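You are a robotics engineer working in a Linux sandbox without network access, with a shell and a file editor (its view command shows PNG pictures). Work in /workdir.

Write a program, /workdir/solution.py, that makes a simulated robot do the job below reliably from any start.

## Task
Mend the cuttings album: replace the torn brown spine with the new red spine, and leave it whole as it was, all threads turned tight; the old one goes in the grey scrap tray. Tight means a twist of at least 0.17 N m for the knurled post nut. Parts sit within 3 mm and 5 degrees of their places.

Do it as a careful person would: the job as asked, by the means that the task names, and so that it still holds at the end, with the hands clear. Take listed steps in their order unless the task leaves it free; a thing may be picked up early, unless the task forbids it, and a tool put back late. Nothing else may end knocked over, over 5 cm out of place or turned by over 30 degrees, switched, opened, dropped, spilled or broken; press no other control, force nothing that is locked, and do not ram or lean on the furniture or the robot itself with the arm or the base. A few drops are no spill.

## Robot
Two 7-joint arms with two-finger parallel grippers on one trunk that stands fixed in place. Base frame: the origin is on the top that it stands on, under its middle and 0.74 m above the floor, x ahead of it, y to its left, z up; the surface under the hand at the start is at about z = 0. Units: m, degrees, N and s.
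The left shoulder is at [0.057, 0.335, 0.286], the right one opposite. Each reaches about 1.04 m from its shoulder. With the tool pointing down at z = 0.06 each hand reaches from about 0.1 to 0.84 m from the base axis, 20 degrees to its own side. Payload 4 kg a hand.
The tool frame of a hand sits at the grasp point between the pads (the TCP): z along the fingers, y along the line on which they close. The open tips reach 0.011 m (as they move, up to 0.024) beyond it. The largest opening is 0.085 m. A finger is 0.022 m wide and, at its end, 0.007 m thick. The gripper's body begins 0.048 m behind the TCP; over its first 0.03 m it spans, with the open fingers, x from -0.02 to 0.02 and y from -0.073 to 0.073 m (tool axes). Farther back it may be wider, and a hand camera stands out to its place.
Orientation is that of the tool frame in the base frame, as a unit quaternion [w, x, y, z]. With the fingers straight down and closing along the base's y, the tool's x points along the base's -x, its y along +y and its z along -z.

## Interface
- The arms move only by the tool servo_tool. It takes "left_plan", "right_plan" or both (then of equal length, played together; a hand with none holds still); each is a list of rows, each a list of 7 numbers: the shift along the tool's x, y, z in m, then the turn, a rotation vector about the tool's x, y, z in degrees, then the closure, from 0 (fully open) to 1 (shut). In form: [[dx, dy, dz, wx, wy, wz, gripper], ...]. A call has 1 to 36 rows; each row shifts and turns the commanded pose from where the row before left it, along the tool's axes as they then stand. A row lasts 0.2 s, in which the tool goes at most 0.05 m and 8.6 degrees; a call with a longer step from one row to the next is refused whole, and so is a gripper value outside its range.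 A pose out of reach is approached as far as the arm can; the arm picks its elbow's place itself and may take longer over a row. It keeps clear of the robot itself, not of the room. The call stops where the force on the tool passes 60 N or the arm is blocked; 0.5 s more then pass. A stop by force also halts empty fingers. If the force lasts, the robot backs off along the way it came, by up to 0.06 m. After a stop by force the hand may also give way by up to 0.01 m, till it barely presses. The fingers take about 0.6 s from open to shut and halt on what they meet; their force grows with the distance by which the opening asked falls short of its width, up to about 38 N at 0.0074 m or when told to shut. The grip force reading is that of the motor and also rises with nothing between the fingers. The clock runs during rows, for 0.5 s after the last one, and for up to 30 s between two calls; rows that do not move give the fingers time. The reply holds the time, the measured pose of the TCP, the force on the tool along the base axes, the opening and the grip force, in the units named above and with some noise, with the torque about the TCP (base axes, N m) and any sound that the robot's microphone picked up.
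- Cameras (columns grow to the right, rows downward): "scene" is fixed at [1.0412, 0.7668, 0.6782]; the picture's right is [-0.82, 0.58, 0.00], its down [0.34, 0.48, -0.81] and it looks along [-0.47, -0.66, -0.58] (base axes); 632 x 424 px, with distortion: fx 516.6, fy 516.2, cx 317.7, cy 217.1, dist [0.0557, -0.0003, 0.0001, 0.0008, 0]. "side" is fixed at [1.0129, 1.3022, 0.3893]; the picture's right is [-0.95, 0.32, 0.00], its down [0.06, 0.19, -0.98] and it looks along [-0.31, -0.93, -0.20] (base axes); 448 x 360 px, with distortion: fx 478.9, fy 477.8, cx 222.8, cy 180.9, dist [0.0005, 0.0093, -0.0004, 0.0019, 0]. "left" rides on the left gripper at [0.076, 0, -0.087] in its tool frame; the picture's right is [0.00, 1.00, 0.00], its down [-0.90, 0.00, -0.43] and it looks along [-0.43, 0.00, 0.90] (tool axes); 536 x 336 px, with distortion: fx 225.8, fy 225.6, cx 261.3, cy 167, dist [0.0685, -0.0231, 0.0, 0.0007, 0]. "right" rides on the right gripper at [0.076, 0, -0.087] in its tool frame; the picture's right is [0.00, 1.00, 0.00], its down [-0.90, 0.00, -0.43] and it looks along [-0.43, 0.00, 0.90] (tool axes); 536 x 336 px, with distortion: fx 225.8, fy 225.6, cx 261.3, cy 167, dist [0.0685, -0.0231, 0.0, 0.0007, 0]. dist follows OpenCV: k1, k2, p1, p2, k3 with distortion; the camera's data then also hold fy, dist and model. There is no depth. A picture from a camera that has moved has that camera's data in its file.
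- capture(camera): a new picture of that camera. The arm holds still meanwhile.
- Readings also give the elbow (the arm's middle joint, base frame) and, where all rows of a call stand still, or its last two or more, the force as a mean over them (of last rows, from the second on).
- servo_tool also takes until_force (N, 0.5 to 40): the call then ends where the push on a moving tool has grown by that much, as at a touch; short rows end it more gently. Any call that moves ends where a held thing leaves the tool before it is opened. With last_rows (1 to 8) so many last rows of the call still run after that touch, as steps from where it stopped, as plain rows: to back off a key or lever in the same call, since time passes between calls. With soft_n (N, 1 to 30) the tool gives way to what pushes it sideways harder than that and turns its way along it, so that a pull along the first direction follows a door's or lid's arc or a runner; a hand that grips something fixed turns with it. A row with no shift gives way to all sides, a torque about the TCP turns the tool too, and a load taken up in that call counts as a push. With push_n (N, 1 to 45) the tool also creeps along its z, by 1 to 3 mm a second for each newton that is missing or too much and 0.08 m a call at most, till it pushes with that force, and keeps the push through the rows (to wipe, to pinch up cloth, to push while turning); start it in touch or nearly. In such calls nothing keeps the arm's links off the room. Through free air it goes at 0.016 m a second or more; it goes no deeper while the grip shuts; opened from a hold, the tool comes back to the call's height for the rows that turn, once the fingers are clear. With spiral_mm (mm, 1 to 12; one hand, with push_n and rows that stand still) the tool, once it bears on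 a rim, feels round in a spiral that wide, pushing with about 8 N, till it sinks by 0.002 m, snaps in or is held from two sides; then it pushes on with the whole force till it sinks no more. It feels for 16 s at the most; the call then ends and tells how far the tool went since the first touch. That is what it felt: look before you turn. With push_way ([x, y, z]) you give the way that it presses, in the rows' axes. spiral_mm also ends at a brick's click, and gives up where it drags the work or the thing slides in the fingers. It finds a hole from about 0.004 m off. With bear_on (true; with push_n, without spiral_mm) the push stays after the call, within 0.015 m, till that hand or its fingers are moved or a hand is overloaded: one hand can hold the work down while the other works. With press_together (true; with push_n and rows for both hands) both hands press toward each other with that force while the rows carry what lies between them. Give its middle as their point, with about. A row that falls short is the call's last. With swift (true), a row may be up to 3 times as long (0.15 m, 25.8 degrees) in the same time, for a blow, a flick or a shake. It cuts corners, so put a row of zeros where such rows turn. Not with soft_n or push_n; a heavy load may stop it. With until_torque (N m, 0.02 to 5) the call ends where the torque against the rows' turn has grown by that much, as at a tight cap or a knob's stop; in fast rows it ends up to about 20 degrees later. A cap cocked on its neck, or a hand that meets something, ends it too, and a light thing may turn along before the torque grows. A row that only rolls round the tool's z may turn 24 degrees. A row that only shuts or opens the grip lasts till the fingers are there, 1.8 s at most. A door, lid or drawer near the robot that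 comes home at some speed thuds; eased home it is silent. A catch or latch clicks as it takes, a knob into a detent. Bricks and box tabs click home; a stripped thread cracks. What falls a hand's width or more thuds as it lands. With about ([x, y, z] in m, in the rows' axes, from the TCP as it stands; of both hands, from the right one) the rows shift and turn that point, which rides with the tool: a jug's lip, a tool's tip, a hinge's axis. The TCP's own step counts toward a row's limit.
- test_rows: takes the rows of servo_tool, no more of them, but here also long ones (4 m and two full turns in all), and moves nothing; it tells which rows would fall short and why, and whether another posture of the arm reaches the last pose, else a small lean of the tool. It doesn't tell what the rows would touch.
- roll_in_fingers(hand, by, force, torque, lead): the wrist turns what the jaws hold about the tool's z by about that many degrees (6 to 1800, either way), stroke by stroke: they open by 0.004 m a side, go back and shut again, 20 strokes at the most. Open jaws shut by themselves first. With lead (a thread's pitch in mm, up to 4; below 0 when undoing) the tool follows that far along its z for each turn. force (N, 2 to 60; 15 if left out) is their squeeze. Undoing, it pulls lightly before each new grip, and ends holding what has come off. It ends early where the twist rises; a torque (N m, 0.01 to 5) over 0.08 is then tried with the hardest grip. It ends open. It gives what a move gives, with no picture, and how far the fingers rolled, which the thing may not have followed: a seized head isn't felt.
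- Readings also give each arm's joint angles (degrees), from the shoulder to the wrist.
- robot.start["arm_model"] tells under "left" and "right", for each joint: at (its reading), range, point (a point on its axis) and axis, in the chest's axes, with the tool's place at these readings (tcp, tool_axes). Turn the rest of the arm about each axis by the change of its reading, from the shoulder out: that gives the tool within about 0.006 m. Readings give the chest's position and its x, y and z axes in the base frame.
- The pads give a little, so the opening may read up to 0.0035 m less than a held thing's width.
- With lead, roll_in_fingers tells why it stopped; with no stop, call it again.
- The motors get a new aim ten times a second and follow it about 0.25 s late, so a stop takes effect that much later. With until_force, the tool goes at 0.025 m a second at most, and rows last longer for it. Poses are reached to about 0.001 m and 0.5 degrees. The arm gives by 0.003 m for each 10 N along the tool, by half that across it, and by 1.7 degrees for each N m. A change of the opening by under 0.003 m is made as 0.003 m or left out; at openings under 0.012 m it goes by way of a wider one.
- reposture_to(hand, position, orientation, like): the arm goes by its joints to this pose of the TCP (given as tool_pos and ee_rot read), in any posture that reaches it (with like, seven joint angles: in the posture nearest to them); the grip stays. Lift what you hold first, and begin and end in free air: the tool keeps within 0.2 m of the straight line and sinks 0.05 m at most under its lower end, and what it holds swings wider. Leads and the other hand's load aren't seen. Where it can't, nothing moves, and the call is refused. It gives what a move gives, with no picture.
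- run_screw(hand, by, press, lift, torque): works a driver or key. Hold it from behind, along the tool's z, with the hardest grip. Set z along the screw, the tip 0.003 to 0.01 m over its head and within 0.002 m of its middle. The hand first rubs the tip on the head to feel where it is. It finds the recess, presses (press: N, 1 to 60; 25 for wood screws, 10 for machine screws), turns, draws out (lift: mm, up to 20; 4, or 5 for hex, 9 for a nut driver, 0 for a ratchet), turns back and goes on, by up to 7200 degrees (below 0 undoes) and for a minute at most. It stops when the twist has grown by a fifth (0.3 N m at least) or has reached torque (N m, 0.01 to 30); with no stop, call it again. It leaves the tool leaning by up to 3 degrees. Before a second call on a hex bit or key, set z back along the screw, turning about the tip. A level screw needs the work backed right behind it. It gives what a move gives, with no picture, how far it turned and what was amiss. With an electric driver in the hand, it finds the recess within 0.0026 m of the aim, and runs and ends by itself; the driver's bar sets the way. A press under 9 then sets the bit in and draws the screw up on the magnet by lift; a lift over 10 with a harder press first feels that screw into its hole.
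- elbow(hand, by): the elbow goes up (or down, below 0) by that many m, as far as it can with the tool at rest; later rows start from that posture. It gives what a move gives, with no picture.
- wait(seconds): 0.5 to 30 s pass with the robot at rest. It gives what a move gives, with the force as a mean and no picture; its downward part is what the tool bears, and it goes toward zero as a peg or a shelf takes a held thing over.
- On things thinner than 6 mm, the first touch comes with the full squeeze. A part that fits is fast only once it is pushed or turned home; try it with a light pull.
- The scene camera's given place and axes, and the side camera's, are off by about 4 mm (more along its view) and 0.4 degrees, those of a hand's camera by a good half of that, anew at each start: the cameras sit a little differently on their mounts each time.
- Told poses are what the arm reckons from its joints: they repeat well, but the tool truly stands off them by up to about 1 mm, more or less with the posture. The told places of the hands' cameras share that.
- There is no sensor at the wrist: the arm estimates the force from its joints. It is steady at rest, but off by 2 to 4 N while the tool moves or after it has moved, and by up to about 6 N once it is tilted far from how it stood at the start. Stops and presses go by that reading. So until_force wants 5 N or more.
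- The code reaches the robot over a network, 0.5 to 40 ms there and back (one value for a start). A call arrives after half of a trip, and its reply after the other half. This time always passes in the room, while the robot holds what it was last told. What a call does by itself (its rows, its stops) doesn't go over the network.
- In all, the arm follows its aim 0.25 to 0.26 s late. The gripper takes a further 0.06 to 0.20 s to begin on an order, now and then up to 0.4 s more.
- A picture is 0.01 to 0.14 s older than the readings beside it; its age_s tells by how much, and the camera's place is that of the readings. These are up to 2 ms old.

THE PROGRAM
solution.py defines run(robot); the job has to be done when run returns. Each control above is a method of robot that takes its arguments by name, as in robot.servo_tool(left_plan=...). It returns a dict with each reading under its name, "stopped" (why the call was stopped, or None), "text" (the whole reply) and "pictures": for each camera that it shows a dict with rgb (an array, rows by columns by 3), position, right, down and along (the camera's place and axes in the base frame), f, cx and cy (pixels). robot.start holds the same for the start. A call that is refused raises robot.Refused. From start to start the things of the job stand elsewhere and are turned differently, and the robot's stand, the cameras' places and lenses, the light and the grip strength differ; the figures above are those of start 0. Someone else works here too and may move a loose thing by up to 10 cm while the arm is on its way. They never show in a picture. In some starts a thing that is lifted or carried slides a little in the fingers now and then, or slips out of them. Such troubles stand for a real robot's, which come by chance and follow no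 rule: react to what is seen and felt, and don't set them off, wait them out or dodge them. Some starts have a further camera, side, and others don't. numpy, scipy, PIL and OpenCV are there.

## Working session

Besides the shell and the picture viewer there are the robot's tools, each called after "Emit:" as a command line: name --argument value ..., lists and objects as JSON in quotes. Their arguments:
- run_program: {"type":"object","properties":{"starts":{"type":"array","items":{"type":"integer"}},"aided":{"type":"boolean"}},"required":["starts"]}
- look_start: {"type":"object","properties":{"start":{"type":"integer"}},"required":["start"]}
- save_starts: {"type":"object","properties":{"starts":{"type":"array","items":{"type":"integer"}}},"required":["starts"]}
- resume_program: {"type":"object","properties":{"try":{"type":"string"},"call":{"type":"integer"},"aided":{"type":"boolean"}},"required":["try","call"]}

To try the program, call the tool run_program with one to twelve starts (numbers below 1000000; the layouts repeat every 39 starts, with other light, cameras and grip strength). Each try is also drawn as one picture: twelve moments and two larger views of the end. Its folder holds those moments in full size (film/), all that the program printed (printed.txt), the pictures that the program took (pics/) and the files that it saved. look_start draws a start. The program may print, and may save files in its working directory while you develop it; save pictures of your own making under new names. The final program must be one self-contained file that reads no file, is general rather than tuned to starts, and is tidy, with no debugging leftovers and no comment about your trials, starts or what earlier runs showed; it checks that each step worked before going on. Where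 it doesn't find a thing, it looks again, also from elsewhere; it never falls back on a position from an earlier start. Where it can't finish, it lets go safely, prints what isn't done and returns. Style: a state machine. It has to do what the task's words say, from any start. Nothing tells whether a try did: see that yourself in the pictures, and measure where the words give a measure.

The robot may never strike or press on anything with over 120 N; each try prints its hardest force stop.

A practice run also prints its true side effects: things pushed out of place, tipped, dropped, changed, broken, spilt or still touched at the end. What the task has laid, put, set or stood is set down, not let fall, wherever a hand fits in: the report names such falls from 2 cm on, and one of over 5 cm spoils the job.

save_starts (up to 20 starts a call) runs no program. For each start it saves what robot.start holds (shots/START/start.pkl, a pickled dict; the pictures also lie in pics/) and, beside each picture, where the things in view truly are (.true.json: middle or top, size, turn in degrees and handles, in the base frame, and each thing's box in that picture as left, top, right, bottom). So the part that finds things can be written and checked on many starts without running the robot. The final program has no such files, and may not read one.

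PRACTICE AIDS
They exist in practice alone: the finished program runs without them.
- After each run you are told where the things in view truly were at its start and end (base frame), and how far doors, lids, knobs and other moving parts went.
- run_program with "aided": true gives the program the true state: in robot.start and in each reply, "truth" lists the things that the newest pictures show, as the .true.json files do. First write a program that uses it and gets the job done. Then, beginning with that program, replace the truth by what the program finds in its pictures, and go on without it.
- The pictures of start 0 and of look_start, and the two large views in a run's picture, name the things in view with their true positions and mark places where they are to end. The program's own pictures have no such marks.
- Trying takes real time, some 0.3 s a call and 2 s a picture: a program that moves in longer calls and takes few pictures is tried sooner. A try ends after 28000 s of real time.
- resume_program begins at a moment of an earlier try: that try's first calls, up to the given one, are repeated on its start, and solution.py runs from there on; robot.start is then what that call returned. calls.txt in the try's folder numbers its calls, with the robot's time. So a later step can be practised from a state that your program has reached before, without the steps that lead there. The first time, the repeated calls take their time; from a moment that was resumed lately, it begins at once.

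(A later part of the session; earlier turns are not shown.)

```bash
cd /workdir && cat src/a_geom.py src/b_arm.py src/c_view.py
```

```text
"""Mend the cuttings album: swap the torn brown spine for the new red one."""
import collections
import contextlib
import enum
import itertools
import typing

import cv2
import numpy as np
from scipy.spatial.transform import Rotation

X, Y, Z = np.eye(3)


# ---------------------------------------------------------------- geometry

def turn(vector):
    """Rotation matrix of a rotation vector in degrees."""
    return cv2.Rodrigues(np.radians(np.asarray(vector, float)))[0]


def turn_of(matrix):
    """Rotation vector, in degrees, of a rotation matrix."""
    return Rotation.from_matrix(matrix).as_rotvec(degrees=True)


def frame(position=(0, 0, 0), rotation=np.eye(3)):
    pose = np.eye(4)
    pose[:3, :3], pose[:3, 3] = rotation, position
    return pose


def shift(x=0.0, y=0.0, z=0.0):
    return frame((x, y, z))


def spin(axis, degrees):
    return frame(rotation=turn(axis * degrees))


def inverse(pose):
    return frame(-pose[:3, :3].T @ pose[:3, 3], pose[:3, :3].T)


def apply(pose, points):
    return np.asarray(points, float) @ pose[:3, :3].T + pose[:3, 3]


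def heading(pose):
    return np.degrees(np.arctan2(pose[1, 0], pose[0, 0]))


def tilt(pose):
    return np.degrees(np.arccos(np.clip(pose[2, 2], -1, 1)))


def wrap(degrees):
    return (degrees + 180.0) % 360.0 - 180.0


def half_turn(pose, other):
    """The half turn, or none, that heads a pose most like another."""
    return 180 * round(wrap(heading(other) - heading(pose)) / 180)


def gap(a, b):
    """Distance in m and angle in degrees between two poses."""
    return np.linalg.norm(a[:3, 3] - b[:3, 3]), np.linalg.norm(turn_of(a[:3, :3].T @ b[:3, :3]))


def at_height(pose, z):
    return shift(z=z - pose[2, 3]) @ pose


def swivelled(pose, degrees):
    """The pose turned on the spot about the vertical."""
    return frame(pose[:3, 3], turn(degrees * Z) @ pose[:3, :3])


def unit(vector):
    return vector / np.linalg.norm(vector, axis=-1, keepdims=True)


class Trouble(Exception):
    """A step did not go as planned."""


# ---------------------------------------------------------------- arms

FULL_OPENING = 0.085
FINGERS_DOWN = frame(rotation=np.diag([-1.0, 1.0, -1.0]))
WRIST = np.array([0, 0, -0.3095])
HAND = np.array([(0, 0, 0), (0.076, 0, -0.087), WRIST])  # the TCP, the camera and the wrist
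STRAIGHT, LONGEST, SHORTEST = 0.76, 0.724, 0.27  # from shoulder to wrist: stretched out, and the workable range
HIGH = 0.33  # tool height that clears everything on the table
TIPPING = 0.23  # tool height at which a held spine can be swung end over end
IDLE = {"left": (0.36, 0.50, HIGH), "right": (0.30, -0.28, HIGH)}  # a wall stands close on the right


def tip_reach(opening):
    """How far the finger tips stand beyond the TCP at this opening."""
    return float(np.interp(opening, [0, .015, .025, .033, .044, .055, .07, .085],
                           [.0243, .0245, .0241, .0234, .0222, .0203, .0165, .0111]))


def plumb(tool):
    """The tool's pose with the fingers straight down."""
    return shift(*tool[:3, 3]) @ spin(Z, heading(tool) + 180) @ FINGERS_DOWN


def path_between(a, b, step, yaw=None):
    """Poses on the straight way from a to b, turning by yaw about the vertical, or the short way round."""
    yaw = wrap(heading(b) - heading(a)) if yaw is None else yaw
    bend = turn_of(a[:3, :3].T @ turn(-yaw * Z) @ b[:3, :3])
    way = b[:3, 3] - a[:3, 3]
    count = int(max(np.linalg.norm(way) / step, (abs(yaw) + np.linalg.norm(bend)) / 7.5)) + 1
    return [frame(a[:3, 3] + way * t, turn(yaw * t * Z) @ a[:3, :3] @ turn(bend * t))
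            for t in np.arange(1, count + 1) / count]


class Arm:
    """One arm with its camera, moved by absolute poses of its tool."""

    def __init__(self, cell, side):
        self.cell, self.side = cell, side
        start = cell.readings
        chest = frame(start["chest position"], np.array(start["chest axes"]).T)
        model = start["arm_model"][side]
        joints = apply(chest, model["point"])
        self.base_sense = np.sign(model["axis"][0][2])
        self.wrist_sense = np.sign(np.dot(model["axis"][6], model["tool_axes"][2]))
        self.shoulder = np.r_[joints[0, :2], joints[1, 2]]
        self.other_base = self.shoulder[:2] * [1, -1]
        self.other_hand = next(place for name, place in IDLE.items() if name != side)
        view = View(start["pictures"][side])
        self.lever, self.wood = (view.told[:3, 3] - self.pose[:3, 3]) @ view.told[:3, :3], view.wood
        self.mount, self.asked, self.load, self.dead_ends = np.eye(4), FULL_OPENING, None, []

    def reading(self, name):
        return self.cell.readings[f"{self.side}_{name}"]

    @property
    def pose(self):
        w, x, y, z = self.reading("ee_rot")
        return frame(self.reading("tool_pos"), Rotation.from_quat([x, y, z, w]).as_matrix())

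    @property
    def opening(self):
        return self.reading("grip_width")

    @property
    def holding(self):
        return self.load is not None and self.opening > max(self.load.hold.width - 0.006, self.load.hold.width / 2)

    @property
    def pressing(self):
        """Whether the tool bears on something; the force reads less truly the more the tool leans."""
        return self.reading("contact_force")[2] > 4.5 + tilt(self.pose @ FINGERS_DOWN) / 15

    def look(self):
        view = View(self.cell.picture(self.side), self.mount, self.wood)
        view.told[:3, 3] = self.pose[:3, 3] + view.told[:3, :3] @ self.lever
        return view.hide(self.pose, finger_hulls(self.opening))

    def azimuth(self, pose):
        x, y, _ = apply(pose, WRIST) - self.shoulder
        return np.degrees(np.arctan2(y, x))

    def twist(self, pose):
        """The angle of the last joint with the tool at this pose and the elbow up."""
        return wrap(self.azimuth(pose) - heading(pose))

    def upright(self, position, twist):
        pose = shift(*position) @ FINGERS_DOWN
        return pose @ spin(Z, twist - self.twist(pose))

    def nearer(self, pose):
        """The pose, drawn in towards the shoulder as far as is needed to reach it."""
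        way = apply(pose, WRIST) - self.shoulder
        return shift(*way[:2] * min(0.0, np.sqrt(LONGEST ** 2 - way[2] ** 2) / np.hypot(*way[:2]) - 1)) @ pose

    def strain(self, pose):
        """How awkward a pose is: nothing where it is easy, tens where it is out of reach."""
        hand, twist = apply(pose, HAND), abs(self.twist(pose))
        way = hand[2] - self.shoulder
        stretch, inward = np.linalg.norm(way), -pose[:2, 2] @ unit(way[:2])
        dip = np.arccos(min(1.0, stretch / STRAIGHT)) - np.arcsin(way[2] / stretch)  # of the forearm
        bend = np.degrees(np.arccos(np.r_[unit(way[:2]) * np.cos(dip), -np.sin(dip)] @ pose[:3, 2]))  # of the wrist
        excess = [40 * (stretch - 0.70), 2000 * (stretch - LONGEST), 40 * (0.32 - stretch), 2000 * (SHORTEST - stretch),
                  (twist - 120) / 20, twist - 155, bend + 25 * inward - 104, (20 - bend) / 3,
                  *200 * (0.19 - np.linalg.norm(np.minimum(hand, (np.inf, np.inf, HIGH)) - self.other_hand, axis=1)),
                  *60 * (0.17 - np.linalg.norm(hand[:, :2] - self.other_base, axis=1)),
                  *60 * (0.12 - np.linalg.norm(hand[:, :2], axis=1)),
                  *(8 - 70 * np.abs(hand - dead_end).max() for dead_end in self.dead_ends)]
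        return np.maximum(excess, 0).sum()

    def play(self, poses, **options):
        """Run through poses. Only a guarded move may end early; returns whether it did."""
        for first in range(0, len(poses), 33):
            leg, rows = [self.pose, *path_between(self.pose, poses[first], 0.045), *poses[first + 1:first + 33]], []
            for a, b in zip(leg, leg[1:]):
                change = inverse(a) @ b
                rows.append([*change[:3, 3], *turn_of(change[:3, :3]), 1 - self.asked / FULL_OPENING])
            plan = {f"{self.side}_plan": np.round(rows, 6).tolist()}
            stopped = self.cell.call("servo_tool", **plan, **options)["stopped"]
            if self.load and not self.holding:
                raise Trouble(f"the {self.load.name} slipped out of the fingers")
            if stopped and options:
                return True
            if stopped or np.any(np.greater(gap(self.pose, leg[-1]), (0.02, 10))):
                self.dead_ends.append(apply(leg[-1], HAND))
                raise Trouble(f"the {self.side} arm did not get through: {stopped or 'it fell short'}")
        return False

    def move(self, goal, step=0.04, **options):
        return self.play(path_between(self.pose, goal, step), **options)

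    def settle(self, goal):
        """Move to a pose and correct until the readings agree with it."""
        for _ in range(4):
            distance, angle = gap(self.pose, goal)
            if distance < 0.0003 and angle < 0.12:
                return
            self.move(goal, 0.02)
            if np.linalg.norm(self.reading("contact_force")) > 14:
                raise Trouble(f"the {self.side} hand has caught on something")
        if gap(self.pose, goal)[0] > 0.003:
            raise Trouble(f"the {self.side} arm does not reach")

    def feel(self, goal, force=6.0):
        """Move gently until something resists; returns how far above the goal the tool stands."""
        self.move(goal, 0.002, until_force=force)
        return self.pose[2, 3] - goal[2, 3]

    def steady(self):
        """Whether the tool stays where it is; after a touch the arm may give way for a moment."""
        before = self.pose
        self.cell.call("wait", seconds=0.5)
        return gap(before, self.pose)[0] < 0.001

    @property
    def wound(self):
        """The present twist, counted on beyond half a turn."""
        joint = self.wrist_sense * self.reading("joint angles")[6]
        return joint + wrap(self.twist(self.pose) - joint)

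    def raise_elbow(self):
        """Turning the tool swings the elbow out to the side; bring it back over the arm's line."""
        line = unit(apply(self.pose, WRIST) - self.shoulder)
        side, elbow = unit(np.cross(Z, line)), self.reading("elbow") - self.shoulder
        if abs(elbow @ side) > max(0.04, 0.3 * elbow @ np.cross(line, side)) and abs(self.wound) < 165:
            self.cell.call("elbow", hand=self.side, by=0.3)

    def swing(self, goal):
        """Move through free air, turning the way round that the wrist allows."""
        distance, angle = gap(self.pose, goal)
        if distance > 0.001 or angle > 0.5:
            yaw = wrap(self.azimuth(goal) - self.azimuth(self.pose)) + self.wound - self.twist(goal)
            poses = [self.nearer(pose) for pose in path_between(self.pose, goal, 0.035, yaw)]
            for leg in np.array_split(poses, int(abs(yaw) / 42) + 1):
                self.play(leg)
                self.raise_elbow()

    def travel(self, goal, level=0.0):
        """Up, across and down; a steeply leaning tool goes across upright and higher."""
        steep = max(tilt(pose @ FINGERS_DOWN) for pose in (self.pose, goal)) > 38 and gap(self.pose, goal)[1] > 20
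        level = max(level, self.pose[2, 3], goal[2, 3], steep * TIPPING)
        first, last = (self.nearer(at_height(pose, level)) for pose in (self.pose, goal))
        if level > self.pose[2, 3] + 0.002:
            self.move(first)
        if steep:
            self.swing(self.nearer(plumb(first)))
            self.cross(self.nearer(plumb(last)))
        self.cross(last)
        self.swing(goal)

    def cross(self, last):
        """Go across at one height, round the other arm's base and with most of the turn left to the end."""
        first = self.pose
        if abs(self.wound) > 150:
            first = swivelled(first, self.wound - np.clip(self.wound, -140, 140))
            self.swing(first)
        start, way = first[:2, 3], last[:2, 3] - first[:2, 3]
        if np.linalg.norm(way) > 0.15:
            via = start + np.clip((self.other_base - start) @ way / (way @ way), 0.3, 0.7) * way - self.other_base
            detour = max(1.0, 0.19 / np.linalg.norm(via))
            turning = abs(wrap(heading(last) - heading(first)))
            if detour > 1 or turning > 30 or max(self.strain(first), self.strain(last)) > 1:
                via = shift(*self.other_base + via * detour - start) @ first
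                self.swing(swivelled(via, self.azimuth(via) - self.azimuth(first)))
        self.swing(last)

    def grip(self, opening):
        if abs(opening - self.asked) > 0.001:
            self.asked = np.clip(opening, 0, FULL_OPENING)
            self.play([self.pose])

    def roll(self, degrees, **options):
        """Turn what is between the fingers; returns how far they rolled and why they stopped."""
        reply = self.cell.call("roll_in_fingers", hand=self.side, by=degrees, **options)
        self.asked = self.opening
        return reply["fingers rolled"], reply["stopped"] or ""

    def untangle(self):
        """An arm with its shoulder or its wrist bent backwards soon runs out of turn; put it the usual way round."""
        shoulder, *_, forearm, wrist, _ = self.reading("joint angles")
        if abs(wrap(self.base_sense * shoulder - self.azimuth(self.pose))) < 65 and wrist > 0 and abs(forearm) < 100:
            return
        with contextlib.suppress(Trouble):
            self.move(at_height(self.pose, HIGH))
        goal = self.upright(self.pose[:3, 3], np.clip(self.wound, -120, 120))
        joints = [self.base_sense * self.azimuth(goal), 20, 0, 90, 0, 70, self.wrist_sense * self.twist(goal)]
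        self.cell.call("reposture_to", hand=self.side, position=goal[:3, 3].tolist(), like=np.round(joints).tolist(),
                       orientation=np.roll(Rotation.from_matrix(goal[:3, :3]).as_quat(), 1).tolist())

    def park(self):
        self.travel(self.upright(IDLE[self.side], np.clip(self.wound, -120, 120)))


class Cell:
    """The robot with its latest readings."""

    def __init__(self, robot):
        self.robot, self.readings = robot, dict(robot.start)
        self.arms = [Arm(self, side) for side in ("left", "right")]

    def call(self, name, **arguments):
        try:
            reply = getattr(self.robot, name)(**arguments)
        except self.robot.Refused as refusal:
            raise Trouble(f"{name} was refused: {refusal}") from refusal
        self.readings.update({key: reply[key] for key in reply if key.startswith(("left_", "right_", "clock"))})
        return reply

    def picture(self, camera):
        return self.call("capture", camera=camera)["pictures"][camera]


# ---------------------------------------------------------------- pictures

def ramp(value, zero, one):
    return np.clip((value - zero) / (one - zero), 0, 1)


def tones(rgb):
    """Each pixel's warmth, yellowness and brightness, on logarithmic scales."""
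    red, green, blue = np.moveaxis(np.log(cv2.GaussianBlur(rgb, (0, 0), 0.7) + 8), -1, 0)
    return np.array([red - green, green - blue, green])


def wood_tone(rgb):
    """The tones of the table's wood, in a picture that shows plenty of it."""
    warm, yellow, level = all_tones = tones(rgb)
    wood = (warm > 0.06) & (warm < 0.4) & (yellow > 0.1) & (yellow < 0.65) & (level > 4.3) & (rgb[..., 0] < 250)
    if wood.mean() < 0.03:
        return np.array([0.2, 0.33, 5.0])
    wood &= np.abs(warm - np.percentile(warm[wood], 70)) < 0.07  # paper in warm light is less warm than this
    wood &= level >= np.percentile(level[wood], 40)
    return np.median(all_tones[:, wood], 1) - [0.01, 0.02, 0]


def materials(rgb, wood):
    """How well each pixel fits each material, judged against the tones of the table's wood."""
    warm, yellow, level = tones(rgb) - wood[:, None, None]
    colourless = ramp(warm, -0.03, -0.08) * ramp(warm, -0.34, -0.27)
    glare = ramp(rgb[..., 0], 244, 252)  # with red clipped, only the yellowness tells brass from paper
    maps = {
        "green": ramp(warm, -0.22, -0.32) * ramp(yellow, -0.2, -0.05),
        "pale": np.maximum(colourless * ramp(yellow, 0.2, 0.05) * ramp(level, -1.2, -0.8),
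                           glare * ramp(yellow, -0.11, -0.17)),
        "grey": np.maximum(colourless * ramp(yellow, -0.1, -0.2) * ramp(level, 0.0, -0.3), ramp(level, -1.7, -2.1)),
        "brass": np.maximum(ramp(warm - 0.33 * yellow, -0.025, -0.07) * ramp(warm, -0.14, -0.08)
                            * ramp(yellow, -0.1, 0.0) * ramp(level, -1.7, -1.3),
                            glare * ramp(warm, -0.03, -0.08) * ramp(yellow, -0.1, -0.04)),
        "brown": ramp(warm - 0.2 * yellow, 0.04, 0.08) * ramp(warm - yellow, 0.35, 0.2) * ramp(level, -1.9, -1.5),
        "red": ramp(warm - yellow, 0.3, 0.5) * ramp(warm, 0.1, 0.25),
    }
    maps["cover"] = np.maximum(maps["green"], ramp(level, -0.6, -0.9) * ramp(warm, 0.0, -0.08))
    maps["torn"] = np.maximum(maps["brown"], 0.5 * maps["pale"])
    return {name: value.astype(np.float32) for name, value in maps.items()}


def finger_hulls(opening):
    """Corner points of the two fingers, their links and the palm, in the tool frame."""
    half, tip = opening / 2, tip_reach(opening)
    pad = [(half, tip), (half + 0.008, tip), (half, tip - 0.04), (half + 0.012, tip - 0.04)]
    link = [(half, tip - 0.038), (half + 0.013, tip - 0.034), (half + 0.036, tip - 0.05), (0.07, -0.065),
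            (min(half, 0.024), -0.065)]
    palm = list(itertools.product((0, 0.03), (-0.056, -0.065)))
    return [[(x, side * y, z) for y, z in outline for x in (-width, width)]
            for outline, width in ((pad, 0.0115), (link, 0.015), (palm, 0.02)) for side in (1, -1)]


class View:
    """One picture with its camera; mount corrects the camera's told place, and wood its colour cast."""

    def __init__(self, picture, mount=np.eye(4), wood=None):
        self.rgb = np.asarray(picture["rgb"], np.float32)
        axes = np.c_[picture["right"], picture["down"], picture["along"]]
        self.told, self.mount = frame(picture["position"], turn(turn_of(axes))), mount
        self.focal = np.array([picture["f"], picture.get("fy", picture["f"])])
        self.centre = np.array([picture["cx"], picture["cy"]]) - 0.5
        self.dist = np.asarray(picture.get("dist", np.zeros(5)), float)
        self.size = np.array(self.rgb.shape[1::-1])
        self.hidden = np.zeros(self.rgb.shape[:2], np.uint8)
        self.wood = wood_tone(self.rgb) if wood is None else wood
        self.materials = materials(self.rgb, self.wood)

    @property
    def pose(self):
        return self.told @ self.mount

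    def hide(self, pose, hulls):
        for hull in hulls:
            outline = cv2.convexHull(self.project(apply(pose, hull)).round().astype(np.int32))
            cv2.fillConvexPoly(self.hidden, outline, 1)
            cv2.polylines(self.hidden, [outline], True, 1, 5)
        return self

    def project(self, points):
        """Pixels of base-frame points; those behind the camera land far outside."""
        local = apply(inverse(self.pose), points)
        depth = np.maximum(local[..., 2], 1e-3)
        x, y = local[..., 0] / depth, local[..., 1] / depth
        r2 = np.minimum(x * x + y * y, 2.5)
        k1, k2, p1, p2, k3 = self.dist
        scale = 1 + r2 * (k1 + r2 * (k2 + r2 * k3))
        bent = np.stack([x * scale + 2 * p1 * x * y + p2 * (r2 + 2 * x * x),
                         y * scale + 2 * p2 * x * y + p1 * (r2 + 2 * y * y)], -1)
        return np.where(local[..., 2:] > 0.005, bent * self.focal + self.centre, -1e4)

    def shows(self, pixels, border=2):
        inside = np.all((pixels >= border) & (pixels <= self.size - 1 - border), -1)
        column, row = np.moveaxis(np.clip(pixels, 0, self.size - 1).round().astype(int), -1, 0)
        return inside & (self.hidden[row, column] == 0)

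    def sample(self, pixels, material=None):
        """Colours, or the fit to a material, at a two-dimensional array of pixels."""
        grid = np.clip(pixels, -10, 2000).astype(np.float32)
        return cv2.remap(self.materials[material] if material else self.rgb, grid[..., 0], grid[..., 1],
                         cv2.INTER_LINEAR, borderMode=cv2.BORDER_REPLICATE)
```

```bash
cd /workdir && cat src/d_shape.py src/e_fit.py
```

```text
# ---------------------------------------------------------------- shapes

POST_X, POST_TOP, COVER_TOP = 0.075, 0.060, 0.032


class Hold(typing.NamedTuple):
    """What the fingers take of a part that lies one way up.

    top is the middle of its top, with z upwards; height is how high the whole part then stands.
    """

    top: np.ndarray
    width: float
    depth: float
    height: float

    def span(self, roll):
        """The opening at which fingers meet the part if they stand so many degrees out of square to it."""
        return (self.width + 0.004 * np.sin(np.radians(roll))) / np.cos(np.radians(roll))

    def grasp(self, flip=0, lean=0, along=0.0, roll=0.0):
        """The tool's pose in the part's frame, the finger tips' lowest corner just short of the full depth."""
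        span, depth = self.span(roll), self.depth - 0.001 - np.sin(np.radians([abs(lean), roll])) @ [0.011, 0.006]
        return (self.top @ shift(y=self.width / 2) @ spin(X, roll) @ shift(0, -span / 2, -depth) @ spin(Z, flip)
                @ shift(along) @ spin(Y, lean) @ shift(z=tip_reach(span)) @ FINGERS_DOWN)


class Shape:
    """Points on the edges of a thing, and the boxes that it fills, in its own frame.

    x runs along the spine and y towards the album's fore-edge. The origin of a part is on its top face
    between the holes; that of the album and the tray is on the table. blur is how many pixels an edge may be off.
    """

    def __init__(self, material, length, width, middle=0.0, thickness=0.0, height=None, blur=1):
        self.material, self.length, self.width, self.middle = material, length, width, middle
        self.thickness, self.height, self.blur = thickness, height or thickness, blur
        self.centre = np.array([0, middle, -self.height / 2])
        self.holds = [Hold(shift(y=middle), width, thickness, self.height)]
        self.points, self.tangents, self.outward = (np.zeros((0, 3)) for _ in range(3))
        self.faces, self.inside, self.kinds, self.boxes = np.zeros((0, 2, 3)), np.zeros(0, "U8"), np.zeros(0, "U8"), []

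    def add(self, points, tangents, outward, faces=(0, 0), material=None, kind="side"):
        """Edge points. With two faces an edge counts on the outline only, without them wherever it shows."""
        def each(value):
            return np.broadcast_to(value, np.shape(points))
        self.points = np.r_[self.points, points]
        self.tangents = np.r_[self.tangents, each(tangents)]
        self.outward = np.r_[self.outward, each(outward)]
        self.faces = np.r_[self.faces, np.stack([each(face) for face in faces], 1)]
        self.inside = np.r_[self.inside, [material or self.material] * len(points)]
        self.kinds = np.r_[self.kinds, [kind] * len(points)]
        return self

    def line(self, a, b, outward, spacing=0.003, **options):
        a, b = np.array(a, float), np.array(b, float)
        count = int(np.ceil(np.linalg.norm(b - a) / spacing))
        return self.add(a + np.outer((np.arange(count) + 0.5) / count, b - a), unit(b - a), outward, **options)

    def prism(self, section, length):
        """The outline of a (y, z) section, given counter-clockwise, drawn out along x."""
        section = np.c_[np.zeros(len(section)), section]
        for before, corner, after in zip(np.roll(section, 1, 0), section, np.roll(section, -1, 0)):
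            first, second = unit(np.cross(corner - before, X)), unit(np.cross(after - corner, X))
            if np.cross(first, second)[0] > 0:
                self.line(corner - X * length / 2, corner + X * length / 2, first + second, faces=(first, second))
            for end in (X, -X):
                self.line(corner + end * length / 2, after + end * length / 2, second + end, 0.002,
                          faces=(second, end), kind="across")
        return self

    def slab(self, length, y, z):
        self.boxes.append(((-length / 2, y[0], z[0]), (length / 2, y[1], z[1])))
        return self.prism([(y[0], z[0]), (y[1], z[0]), (y[1], z[1]), (y[0], z[1])], length)

    def ring(self, centre, radius, count, face=None):
        """The rim of a face, or without one the rim of a hole."""
        angles = np.linspace(0, 2 * np.pi, count, endpoint=False)
        radial = np.c_[np.cos(angles), np.sin(angles), np.zeros(count)]
        points, tangents = centre + radius * radial, np.cross(Z, radial)
        if face is None:
            return self.add(points, tangents, -radial, kind="hole")
        return self.add(points, tangents, radial + face, faces=(radial, face))

    def post_holes(self):
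        for x, z in itertools.product((POST_X, -POST_X), (0, -self.thickness)):
            self.ring(np.array([x, 0, z]), 0.0036, 20)
        return self

    def patch(self, x, y, z, material):
        for end, sign in zip((0, 1), (-1, 1)):
            self.line((x[0], y[end], z), (x[1], y[end], z), sign * Y, 0.002, material=material)
            self.line((x[end], y[0], z), (x[end], y[1], z), sign * X, 0.002, material=material, kind="across")
        return self


def flat_part(material, length, width, thickness):
    shape = Shape(material, length, width, 0, thickness).slab(length, (-width / 2, width / 2), (-thickness, 0))
    shape.holds += [Hold(shift(0, side * width / 2, -thickness / 2) @ spin(X, -90 * side), thickness, width / 2, width)
                    for side in (1, -1)]  # on an edge
    return shape.post_holes()


def spine_part(material):
    shape = Shape(material, 0.24, 0.044, -0.002, 0.008, 0.034).post_holes()
    shape.prism([(-0.024, -0.034), (-0.020, -0.034), (-0.020, -0.008), (0.020, -0.008), (0.020, 0), (-0.024, 0)], 0.24)
    shape.boxes = [((-0.12, -0.024, -0.008), (0.12, 0.020, 0)), ((-0.12, -0.024, -0.034), (0.12, -0.020, 0))]
    shape.holds += [Hold(shift(0, -0.022, -0.034) @ spin(X, 180), 0.004, 0.024, 0.034),  # on its back
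                    Hold(shift(0, 0.020, -0.004) @ spin(X, -90), 0.008, 0.024, 0.044),  # on its wall
                    Hold(shift(0, -0.024, -0.017) @ spin(X, 90), 0.034, 0.012, 0.044)]  # with its wall on top
    if material == "red":
        for x, side in itertools.product((0.053, -0.053), (1, -1)):
            shape.line((x + side * 0.0013, -0.021, 0), (x + side * 0.0013, 0.017, 0), -side * X, 0.002, kind="across")
    return shape


def album_block():
    """Two boards with the leaves between them, and the label."""
    shape = Shape("cover", 0.24, 0.13, 0.086).patch((-0.0503, 0.0503), (0.0607, 0.1112), COVER_TOP, "pale")
    for board in ((0.001, 0.003), (0.029, 0.0312)):
        shape.slab(0.2397, (-0.019, 0.1508), board)
    shape.boxes.append(((-0.118, -0.019, 0), (0.118, 0.149, 0.03)))
    return shape


def scrap_tray():
    """It shows as a block, but only its four walls are in the way."""
    shape = Shape("grey", 0.29, 0.095, blur=3).slab(0.287, (-0.046, 0.046), (0.003, 0.03))
    shape.boxes = [((-0.1435, y, 0), (0.1435, y + 0.0035, 0.03)) for y in (-0.046, 0.0425)]
    shape.boxes += [((x, -0.046, 0), (x + 0.0035, 0.046, 0.03)) for x in (-0.1435, 0.14)]
    return shape


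ALBUM, TRAY = album_block(), scrap_tray()
NUT = Shape("brass", 0.025, 0.025, 0, 0.01).ring(-0.0013 * Z, 0.0121, 48, Z).ring(-0.0092 * Z, 0.0121, 48, -Z)
NUT.ring(0, 0.0034, 20).boxes.append(((-0.011, -0.011, -0.01), (0.011, 0.011, 0)))
BAR = flat_part("brass", 0.21, 0.018, 0.008)
STRIP = flat_part("pale", 0.22, 0.026, 0.006)
BROWN_SPINE, RED_SPINE = spine_part("torn"), spine_part("red")


# ---------------------------------------------------------------- measuring

def behind(points, eye, shape, pose):
    """Which points the boxes of a shape hide from the eye."""
    start, ends = apply(inverse(pose), eye), apply(inverse(pose), points)
    hidden = np.zeros(len(points), bool)
    for low, high in shape.boxes:
        cuts = (np.array([low, high])[:, None] + [[[2e-4]], [[-2e-4]]] - start) / (ends - start + 1e-12)
        enter, leave = cuts.min(0).max(1), cuts.max(0).min(1)
        hidden |= (enter < leave) & (enter < 1) & (leave > 0)
    return hidden


class Trace:
    """The edges of a shape that a view should show, and how strongly it shows one beside each."""

    def __init__(self, view, shape, pose, reach, others=()):
        eye, rotation = view.pose[:3, 3], pose[:3, :3]
        points = apply(pose, shape.points)
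        facing = np.einsum("nfk,nk->nf", shape.faces @ rotation.T, eye - points)
        keep = (facing.prod(1) <= 0) & view.shows(view.project(points), 4)
        for other, where in [(shape, pose), *others]:
            keep[keep] = ~behind(points[keep], eye, other, where)
        self.points, self.kinds = points[keep], shape.kinds[keep]
        self.pixels = view.project(self.points)
        slopes = np.stack([view.project(self.points + 1e-4 * axis) - self.pixels for axis in np.eye(3)], -1) / 1e-4
        along, out = (np.einsum("nik,nk->ni", slopes, way[keep] @ rotation.T)
                      for way in (shape.tangents, shape.outward))
        self.normals = unit(along[:, ::-1] * [1, -1] + 1e-9)
        self.normals *= np.where((self.normals * out).sum(1) < 0, -1, 1)[:, None]
        self.gradient = np.einsum("ni,nik->nk", self.normals, slopes)
        self.offsets = np.arange(-2 * reach, 2 * reach + 1) / 2
        self.strength = self.profile(view, shape.inside[keep]) if keep.any() else np.zeros((0, len(self.offsets)))

    def profile(self, view, inside):
        steps = np.arange(2 * self.offsets[0] - 4, 2 * self.offsets[-1] + 5) / 2
        grid = self.pixels[:, None] + steps[:, None] * self.normals[:, None]
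        aside = (self.normals[:, ::-1] * [1, -1])[:, None]
        colour = sum(view.sample(grid + side * aside) for side in (-1, 0, 1)) / 3
        inner, outer = colour[:, 2:-6], colour[:, 6:-2]
        self.contrast = np.linalg.norm(outer - inner, axis=-1)
        fit = np.zeros(grid.shape[:2])
        for material in set(inside):
            fit[inside == material] = view.sample(grid[inside == material], material)
        relative = self.contrast / (0.5 * np.linalg.norm(outer + inner, axis=-1) + 60)
        gate = (0.1 + 0.9 * fit[:, :-8]) * (1 - 0.5 * fit[:, 8:]) * view.shows(grid[:, 4:-4])
        return np.tanh(relative / 0.2) * gate

    def nearest(self):
        """Offset in pixels and strength of the likeliest edge beside each point."""
        left, middle, right = self.contrast[:, :-2], self.contrast[:, 1:-1], self.contrast[:, 2:]
        score = self.strength[:, 1:-1] * (middle >= left) * (middle > right)
        best = np.argmax(score * np.exp(-(self.offsets[1:-1] / self.offsets[-1]) ** 2), 1)
        left, middle, right, score = (value[np.arange(len(best)), best] for value in (left, middle, right, score))
        fraction = 0.25 * (right - left) / np.maximum(2 * middle - left - right, 1e-6)
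        return self.offsets[best + 1] + np.clip(fraction, -0.25, 0.25), score


def support(views, shape, pose, others=()):
    """The share of the shape's edges that the views bear out; sides, cross edges and holes count alike."""
    traces = [Trace(view, shape, pose, shape.blur, others) for view in views]
    found = np.concatenate([ramp(trace.strength[:, 1:-1].max(1), 0.1, 0.4) for trace in traces])
    kinds = np.concatenate([trace.kinds for trace in traces])
    groups = [found[kinds == kind] for kind in set(shape.kinds)]
    weights = [min(1.0, len(group) / 15) for group in groups]
    return sum(weight * group.mean() for weight, group in zip(weights, groups) if weight) / max(sum(weights), 1.5)


def nudge(change):
    return frame(change[:3], turn(np.degrees(change[3:6])))


def in_radians(spread):
    return np.r_[spread[:3], np.radians(spread[3:])]


def fit_edges(views, shape, guess, spread, reaches, others=(), mount_spread=None):
    """The pose near a guess at which the shape's edges lie on those in the views.

    spread is the doubt about the guess: m along, then degrees about, the shape's axes.
    With mount_spread the views' common camera mount is corrected too.
    """
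    doubt = np.r_[in_radians(spread), in_radians(mount_spread or [0] * 6)]
    state, pose, mount = np.zeros(12), guess, views[0].mount
    for reach in reaches:
        rows, misses, weights = [], [], []
        for view in views:
            trace = Trace(view, shape, pose, reach, others)
            if len(trace.points):
                blocks = []
                for body, sign in ((pose, 1), (view.pose, -1)):
                    push = sign * trace.gradient @ body[:3, :3]
                    blocks += [push, np.cross(apply(inverse(body), trace.points), push)]
                miss, weight = trace.nearest()
                rows.append(np.hstack(blocks) * doubt)
                misses.append(miss)
                weights.append(weight)
        if not rows:
            break
        rows, misses, weights = np.vstack(rows), np.concatenate(misses), np.concatenate(weights)
        step = np.zeros(12)
        for scale in np.geomspace(reach, max(0.5, reach / 6), 6):
            weight = weights / (1 + ((misses - rows @ step) / scale) ** 2) ** 2 / max(1.0, scale) ** 2 / 2
            step = np.linalg.solve((rows.T * weight) @ rows + np.eye(12), (rows.T * weight) @ misses - state)
        state += step
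        pose = guess @ nudge(state[:6] * doubt[:6])
        if mount_spread:
            for view in views:
                view.mount = mount @ nudge(state[6:] * doubt[6:])
    return pose


def measure(views, shape, guess, spread, slide=0.0, others=(), reach=12):
    """Fit a shape near a guess, trying places up to slide along its length; returns the pose and its score."""
    pose = fit_edges(views, shape, guess, spread, [reach, reach * 2 // 3, 4], others)
    if slide:
        places = [pose @ shift(x) for x in sorted(np.arange(-slide, slide + 1e-6, 0.001), key=abs)]
        pose = max(places, key=lambda place: support(views, shape, place, others))
    pose = fit_edges(views, shape, pose, spread, [4, 3, 2, 2], others)
    return pose, support(views, shape, pose, others)


def patches(views, shape, material, height, middle, radius, count, quorum=1):
    """Level poses, best first, at which the shape's footprint stands out in its colour.

    A place counts in full only if quorum views show it.
    """
    cell = np.clip(max(shape.width / 14, radius / 150), 0.001, 0.005)
    half = int((radius + shape.length / 2) / cell) + 8
    steps = np.arange(-half, half + 1) * cell
    ground = np.stack([*np.meshgrid(middle[0] + steps, middle[1] + steps), np.full((len(steps),) * 2, height)], -1)
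    evidence = np.zeros((len(steps), len(steps), 2), np.float32)
    for view in views:
        pixels = view.project(ground)
        shown = view.shows(pixels)
        evidence += np.dstack([shown * view.sample(pixels, material), shown])
    evidence /= np.maximum(evidence[..., 1:], (quorum, 1))
    inner = (np.array([shape.length, shape.width]) / cell).astype(int) | 1
    outer = inner + 2 * max(3, int(min(0.4 * shape.width, 0.03) / cell))
    beyond = np.hypot(*np.meshgrid(steps, steps)) > radius
    found = []
    for yaw in np.arange(0, 180, 3.0) if shape.length > shape.width else [0.0]:
        turned = cv2.warpAffine(evidence, cv2.getRotationMatrix2D((half, half), yaw, 1), evidence.shape[:2])
        within, whole = (cv2.boxFilter(turned, -1, tuple(size.tolist()), normalize=False) for size in (inner, outer))
        around = whole - within
        score = (within[..., 0] / np.maximum(within[..., 1], 0.8 * inner.prod())
                 - 0.7 * around[..., 0] / np.maximum(around[..., 1], 0.3 * (outer.prod() - inner.prod())))
        score[beyond] = -1
        for _ in range(count):
            row, column = np.unravel_index(score.argmax(), score.shape)
            pose = shift(*middle[:2], height) @ spin(Z, yaw) @ shift(steps[column], steps[row])
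            found.append((score[row, column], pose))
            cv2.rectangle(score, (column, row) - inner // 2, (column, row) + inner // 2, -1, -1)
    best = []
    for score, pose in sorted(found, key=lambda entry: -entry[0]):
        if score > 0.15 / quorum and len(best) < count and all(
                np.any(np.abs(apply(inverse(other), pose[:3, 3])[:2]) > np.array([shape.length, shape.width]) * 0.6)
                for other in best):
            best.append(pose)
    return best
```

```bash
cd /workdir && cat src/f_things.py
```

```text
# ---------------------------------------------------------------- things

GOOD_FIT = 0.6
WORK_RADIUS = 0.62
FLOORS = (0.0, COVER_TOP, 0.040, 0.046, POST_TOP)  # the table, the cover, the spine, the strip and the posts
CROSS = ((0, 0), (1, 0), (-1, 0), (0, 1), (0, -1))
ON_A_STAND, ON_ITS_EDGES = shift(0, 0.002, 0.041) @ spin(X, 8), shift(0, 0.011, 0.018) @ spin(X, -33)
SPINE_RESTS = [ON_A_STAND, ON_ITS_EDGES, shift(y=-0.002) @ spin(X, 180),
               shift(0, -0.017, 0.024) @ spin(X, 90), shift(0, 0.017, 0.020) @ spin(X, -90)]


class Thing:
    """Something on the table. Its pose rides with its carrier: the album, an arm, or nothing.

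    rests are the ways in which it may lie, seen from the middle of its footprint;
    seat and park are its place on the posts and its place while the album is apart;
    seized is how it sat in the fingers when they last closed on it.
    """

    def __init__(self, name, shape, rests=None, colour=None, top=None, seat=None, park=None):
        self.name, self.shape, self.seat, self.park = name, shape, seat, park
        self.rests = rests or [shift(z=hold.height) @ inverse(hold.top) for hold in shape.holds]
        self.colour, self.top = colour or shape.material, top or shape.height
        self.carrier, self.local, self.seized = None, np.eye(4), None
        self.where, self.hold = "unknown", shape.holds[0]

    @property
    def pose(self):
        return self.carrier.pose @ self.local if self.carrier else self.local

    @property
    def footprint(self):
        """The level pose on the table under the thing's middle."""
        return shift(*self.pose[:2, 3]) @ spin(Z, heading(self.pose)) @ shift(y=self.shape.middle)

    @property
    def overturned(self):
        return self.hold is not self.shape.holds[0]

    @property
    def standing(self):
        return self.where == "loose" and abs(self.pose[2, 0]) > 0.9

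    @property
    def roll(self):
        """A spine that lies on its two long edges is too steep for the fingers to stand square to it."""
        slope = np.degrees(np.arcsin(np.clip(-self.pose[2, 1], -1, 1)))
        return 0.0 if self.overturned else float(np.interp(slope, [15, 35, 42, 54], [0, 20, 20, 34]))

    def grasp(self, flip, lean, along):
        return self.hold.grasp(flip, lean, along, self.roll)

    def put(self, pose, carrier=None, where=None):
        self.carrier, self.local = carrier, inverse(carrier.pose) @ pose if carrier else pose
        self.where = where or self.where
        if self.where != "hand":
            upright, holds = pose[2, 2] > (0.47 if pose[2, 1] < 0 else 0.7), self.shape.holds
            self.hold = holds[0] if upright else max(holds, key=lambda hold: (pose @ hold.top)[2, 2])

    def spread(self, along, across, up, lean, yaw):
        """The doubt about a pose, without the ways in which this thing cannot vary."""
        if self.shape is NUT:
            return [along, across, min(up, 0.003), min(lean, 3), min(lean, 3), 0]
        if self.seat is None:
            return [along, across, 0.0005, 0, 0, yaw]
        return [along, across, up, lean, min(lean, 4), yaw]


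class Eyes:
    """Keeps track of where the things are."""

    def __init__(self, cell):
        self.cell, self.arm, self.work_area = cell, None, None
        # Parts that lie on the cover shift the middle of what shows of it.
        rests = [shift(y=y - ALBUM.middle) for y in (0, 0.014, -0.014, 0.028, -0.028, 0.042)]
        self.album = Thing("album", ALBUM, rests, "green", COVER_TOP)
        self.tray = Thing("scrap tray", TRAY, [shift()], top=0.02)
        self.nuts = [Thing("post nut", NUT, seat=shift(side * POST_X, 0, 0.064), park=shift(side * 0.085, 0.096, 0.042))
                     for side in (1, -1)]
        self.bar = Thing("clamp bar", BAR, seat=shift(z=0.054), park=shift(0, 0.131, 0.040))
        self.strip = Thing("packing strip", STRIP, seat=shift(z=0.046), park=shift(0, 0.062, 0.038))
        # A spine is parked the wrong way round, its flange on the tops of the posts and its wall on the cover.
        perch = shift(0.02, 0, POST_TOP) @ spin(Z, 180) @ spin(X, 4) @ shift(0, -0.007, 0.008)
        self.old, self.new = (Thing(f"{colour} spine", shape, SPINE_RESTS, colour, 0.028, shift(z=0.040), perch)
                              for colour, shape in (("brown", BROWN_SPINE), ("red", RED_SPINE)))
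        self.parts = [*self.nuts, self.bar, self.strip, self.old, self.new]
        for part in self.parts[:-1]:
            part.carrier, part.local, part.where = self.album, part.seat, "seat"

    def use(self, arm):
        """Let one arm work, with the other out of its way."""
        if arm is not self.arm:
            next(other for other in self.cell.arms if other is not arm).park()
            self.arm = arm

    def others(self, thing):
        return [other for other in (self.album, self.tray, *self.parts)
                if other is not thing and other.where not in ("unknown", "lost")]

    def fit(self, thing, views, guess, spread, slide=0.0, reach=12):
        others = [(other.shape, guess @ other.local if other.carrier is thing else other.pose)
                  for other in self.others(thing)]
        slide *= thing.shape is not NUT
        return measure(views, thing.shape, guess, thing.spread(*spread), slide, others, reach)

    def possible(self, thing, pose):
        """A part can lie neither where its twin does nor inside the album."""
        points, (low, high) = apply(inverse(self.album.pose) @ pose, thing.shape.points), np.array(ALBUM.boxes[-1])
        buried = np.all((points > low + (0.006, 0.006, -0.01)) & (points < high - (0.006, 0.006, 0.002)), 1)
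        twins = [other.pose for other in self.others(thing) if other.shape is thing.shape]
        return thing.seat is None or buried.mean() < 0.1 and all(gap(pose, twin)[0] > 0.015 for twin in twins)

    def best_fit(self, thing, views, guesses, *doubt, least=GOOD_FIT, enough=0.9):
        """Fit from one guess after another until one scores enough; returns the best pose, or None."""
        best = None
        for guess in guesses:
            pose, score = self.fit(thing, views, guess, *doubt)
            if score > least and self.possible(thing, pose):
                best, least = pose, score + 0.02
                if score > enough:
                    break
        return best

    def over_album(self, pose):
        x, y, _ = apply(inverse(self.album.pose), pose[:3, 3])
        return abs(x) < 0.125 and -0.03 < y < 0.155

    def note(self, thing, pose):
        """Record a thing's measured pose, if there is one, and what lying there means."""
        if pose is None:
            return False
        if thing.seat is None:
            thing.put(at_height(pose, 0), None, "loose")
            return True
        pose = shift(z=max(0.0, -0.001 - apply(pose, thing.shape.points)[:, 2].min())) @ pose  # not into the table
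        seat = self.album.pose @ thing.seat
        x, y, z = apply(inverse(seat), pose[:3, 3])
        aside, above, askew = (0.004, 0.01, 180) if thing.shape is NUT else (0.006, 0.004, 4)
        square = abs(wrap(heading(pose) + half_turn(pose, seat) - heading(seat))) < askew
        if np.hypot(x, y) < aside and -0.005 < z < above and square and tilt(pose) < 25:
            thing.put(seat, self.album, "tight" if thing.where == "tight" else "seat")
        elif self.over_album(pose) and pose[2, 3] > COVER_TOP:
            thing.put(pose, self.album, "park" if gap(self.album.pose @ thing.park, pose)[0] < 0.006 else "loose")
        else:
            ends = apply(pose, thing.shape.centre + np.outer([0.5, -0.5], X * thing.shape.length))
            inside = np.all(np.abs(apply(inverse(self.tray.pose), ends)) < (0.148, 0.038, 0.033))
            thing.put(pose, None, "tray" if inside else "loose")
        return True

    def track(self, thing, views):
        """Measure a lying thing where it is thought to be; returns whether it is there."""
        doubt = (0.003, 0.003, 0.001, 2, 1.5) if thing.where in ("loose", "tray") else (0.003, 0.003, 0.0005, 0, 1.5)
        guesses = [thing.pose @ shift(0.005 * x, 0.005 * y) for x, y in CROSS]
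        slide = 0.008 * (thing.seat is not None)
        return self.note(thing, self.best_fit(thing, views, guesses, doubt, slide, 9, enough=0.8))

    def track_held(self, part, view):
        """Measure how a part sits in the fingers, where it may have slid or tipped; returns whether it shows."""
        if part.shape is NUT:  # too little of it shows to tell its height, so trust the grasp
            guesses = [part.carrier.pose @ part.seized @ shift(z=-slid) for slid in (0, 0.003, 0.006)]
            doubt = (0.001, 0.001, 0.001, 0, 0)
        else:
            moves = [shift(), shift(z=-0.005), shift(z=0.005), *(spin(Y, pitch) for pitch in (3, -3, 7, -7, 14, -14))]
            if part is self.new and tilt(part.pose) < 10:
                moves.insert(1, shift(y=2 * part.shape.middle) @ spin(Z, 180))
            guesses = [part.pose @ move for move in moves]
            doubt = (0.004, 0.001, 0.003, 6 if part.shape.height > 0.02 else 3, 0.7)
        pose = self.best_fit(part, [view], guesses, doubt, 0.012, 9, least=0.5)
        if pose is not None:
            part.put(pose, part.carrier)
        return pose is not None

    def guesses(self, thing, views, place):
        """Poses near a place at which to try the thing: on the posts, on the table, or wholly or half on something."""
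        near = thing.seat is not None and gap(place, self.album.footprint)[0] < 0.25
        if thing is self.album:
            yield thing.pose
        elif near and thing.where != "unknown":
            seat = self.album.pose @ thing.seat
            yield from (seat, at_height(seat, POST_TOP + thing.shape.thickness), self.album.pose @ thing.park)
        floors = [(0.0, [0])] + [(height, [0]) for height in (COVER_TOP, 0.046, POST_TOP) if near]
        if thing.seat is not None and thing.shape is not NUT:
            floors += [(COVER_TOP, [0])] * (not near) + [(COVER_TOP / 2, [9, -9])]
        for floor, slopes in floors:
            for spot in patches(views, thing.shape, thing.colour, floor + thing.top, place[:2, 3], 0.16, 2):
                turns = [0, 180] if thing.rests is SPINE_RESTS else [half_turn(spot, place)]
                if thing.shape is NUT:
                    turns = [heading(place) - heading(spot)]
                if floor <= COVER_TOP or self.over_album(spot):
                    for yaw, slope, rest in itertools.product(turns, slopes, thing.rests):
                        yield at_height(spot, floor) @ spin(Z, yaw) @ spin(Y, slope) @ rest

    def identify(self, thing, views, place):
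        """Find a thing in close views of a place, however it lies; returns whether it is there."""
        pose = self.best_fit(thing, views, self.guesses(thing, views, place), (0.01, 0.008, 0.008, 12, 4), 0.024)
        if pose is not None and thing.shape in (BAR, STRIP) and tilt(pose) < 25:
            # Their roll and height hardly show, so lying flat on something is preferred.
            tops = [top for top in np.add(FLOORS, thing.shape.thickness) if abs(top - pose[2, 3]) < 0.005]
            guesses = [shift(*pose[:2, 3], top) @ spin(Z, heading(pose)) for top in tops] + [pose]
            pose = self.best_fit(thing, views, guesses, (0.003, 0.003, 0.0005, 0, 1), 0.008, 6, least=0.5, enough=1)
        return self.note(thing, pose)

    def look_over(self, place, heights=(0.20, 0.14)):
        """Pictures of a place from the arm that reaches it best, across it and then along it."""
        def viewpoint(arm, height, yaws, drawn_back=(0,)):
            back = height * unit(np.subtract(IDLE[arm.side][:2], place[:2, 3]))
            poses = [(share, shift(*share * back) @ at_height(place, height) @ spin(Z, yaw) @ FINGERS_DOWN @ shift(x))
                     for share in drawn_back for yaw in yaws for x in (0.01, -0.03)]
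            return min(poses, key=lambda entry: 4 * entry[0] + arm.strain(arm.nearer(entry[1])))[1]

        self.use(min(self.cell.arms,
                     key=lambda arm: arm.strain(viewpoint(arm, 0.06, (0, 180))) + (arm is not self.arm)))
        views = []
        for height, yaws in zip(heights, ((90, -90), (0, 180))):
            self.arm.travel(self.arm.nearer(viewpoint(self.arm, height, yaws, (0, 0.25, 0.5, 0.75))))
            views.append(self.arm.look())
        return views

    def examine(self, thing, place):
        """Take a close look at a place; returns whether the thing is there."""
        return self.identify(thing, self.look_over(place), place)

    def overview(self):
        """Pictures from the fixed camera and from both hands as they stand."""
        return [View(self.cell.picture("scene")), *(arm.look() for arm in self.cell.arms)]

    def sightings(self, thing, views, middle, radius):
        """Places round a point that show the thing's colour and size and are safe to go to, likeliest first."""
        stands = [np.zeros(2), *(arm.shoulder[:2] for arm in self.cell.arms)]
        spots = patches(views, thing.shape, thing.colour, thing.top, middle, radius, 6, quorum=2)
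        return [at_height(spot, 0) @ spin(Z, half_turn(spot, thing.pose)) for spot in spots
                if 0.1 < np.linalg.norm(spot[:2, 3] - stands, axis=1).min() < 0.8]

    def sight(self, thing, views, middle, radius):
        """Place a thing roughly, at its likeliest sighting."""
        spots = self.sightings(thing, views, middle, radius)
        if not spots:
            raise Trouble(f"the {thing.name} is nowhere to be seen")
        thing.put(spots[0] @ thing.rests[0])

    def find(self, thing):
        """Look for a thing where it was last seen, then all over the work area from higher up."""
        place = thing.footprint
        for _ in range(3):
            if not self.examine(thing, place):
                break
            if gap(place, thing.footprint)[0] < 0.05:
                return
            place = thing.footprint
        views = self.look_over(place, (HIGH, HIGH))
        self.arm.park()
        spots = self.sightings(thing, views + self.overview(), self.work_area, WORK_RADIUS)
        for spot in sorted(spots, key=lambda spot: gap(spot, place)[0]):
            if self.identify(thing, self.look_over(spot, (HIGH, HIGH)), spot) and self.examine(thing, thing.footprint):
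                return
        thing.where = "lost"
        raise Trouble(f"the {thing.name} is nowhere to be seen")

    def follow(self, thing, view):
        """Keep up with the album or the tray without moving a full hand; returns whether it was measured closely."""
        if self.track(thing, [view]) or self.identify(thing, [view], thing.footprint):
            return True
        self.sight(thing, self.overview(), thing.footprint[:2, 3], 0.15)
        return False

    def confirm(self, part):
        """Look at a part that was laid down; only seeing it elsewhere counts against the touch."""
        views, where = [self.arm.look()], part.where
        if part.carrier:
            self.track(self.album, views)
        if not self.track(part, views) or part.where != where:
            self.examine(part, part.footprint)
        if part.where != where:
            raise Trouble(f"the {part.name} is not where it was laid")

    def calibrate(self, arm):
        """Measure the album, and with it how this arm's camera sits, from four sides."""
        self.use(arm)
        middle = self.album.footprint[:2, 3]
        views, sense = [], np.copysign(1, arm.wound)
        for twist, height in ((115, 0.18), (40, 0.125), (-35, 0.17), (-110, 0.12)):
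            arm.travel(arm.nearer(arm.upright((*middle, height), twist * sense)))
            views.append(arm.look())
        fits = [(0.0, None, None)]
        for spot in patches(views, ALBUM, "green", COVER_TOP, middle, 0.16, 1):
            for yaw in (0, 180):
                self.album.put(at_height(spot, 0) @ spin(Z, yaw) @ self.album.rests[0])
                others = [(other.shape, other.pose) for other in self.others(self.album)]
                for view in views:
                    view.mount = np.eye(4)
                self.album.put(fit_edges(views, ALBUM, self.album.pose, [0.01, 0.01, 0, 0, 0, 3],
                                         [12, 12, 8, 4, 3, 2, 2], others, [0.003, 0.003, 0.004, 0.3, 0.3, 0.3]))
                worst = min(support([view], ALBUM, self.album.pose, others) for view in views)
                bar = self.fit(self.bar, views, self.bar.pose, (0.002, 0.002, 0.001, 0, 0.5), reach=6)[1]
                fits.append((min(worst, bar + 0.25), self.album.pose, views[0].mount))
        score, pose, mount = max(fits, key=lambda fit: fit[0])
        if score:
            self.album.put(pose, where="loose")
        if score < GOOD_FIT:
            raise Trouble("the album does not show clearly")
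        arm.mount = mount
```

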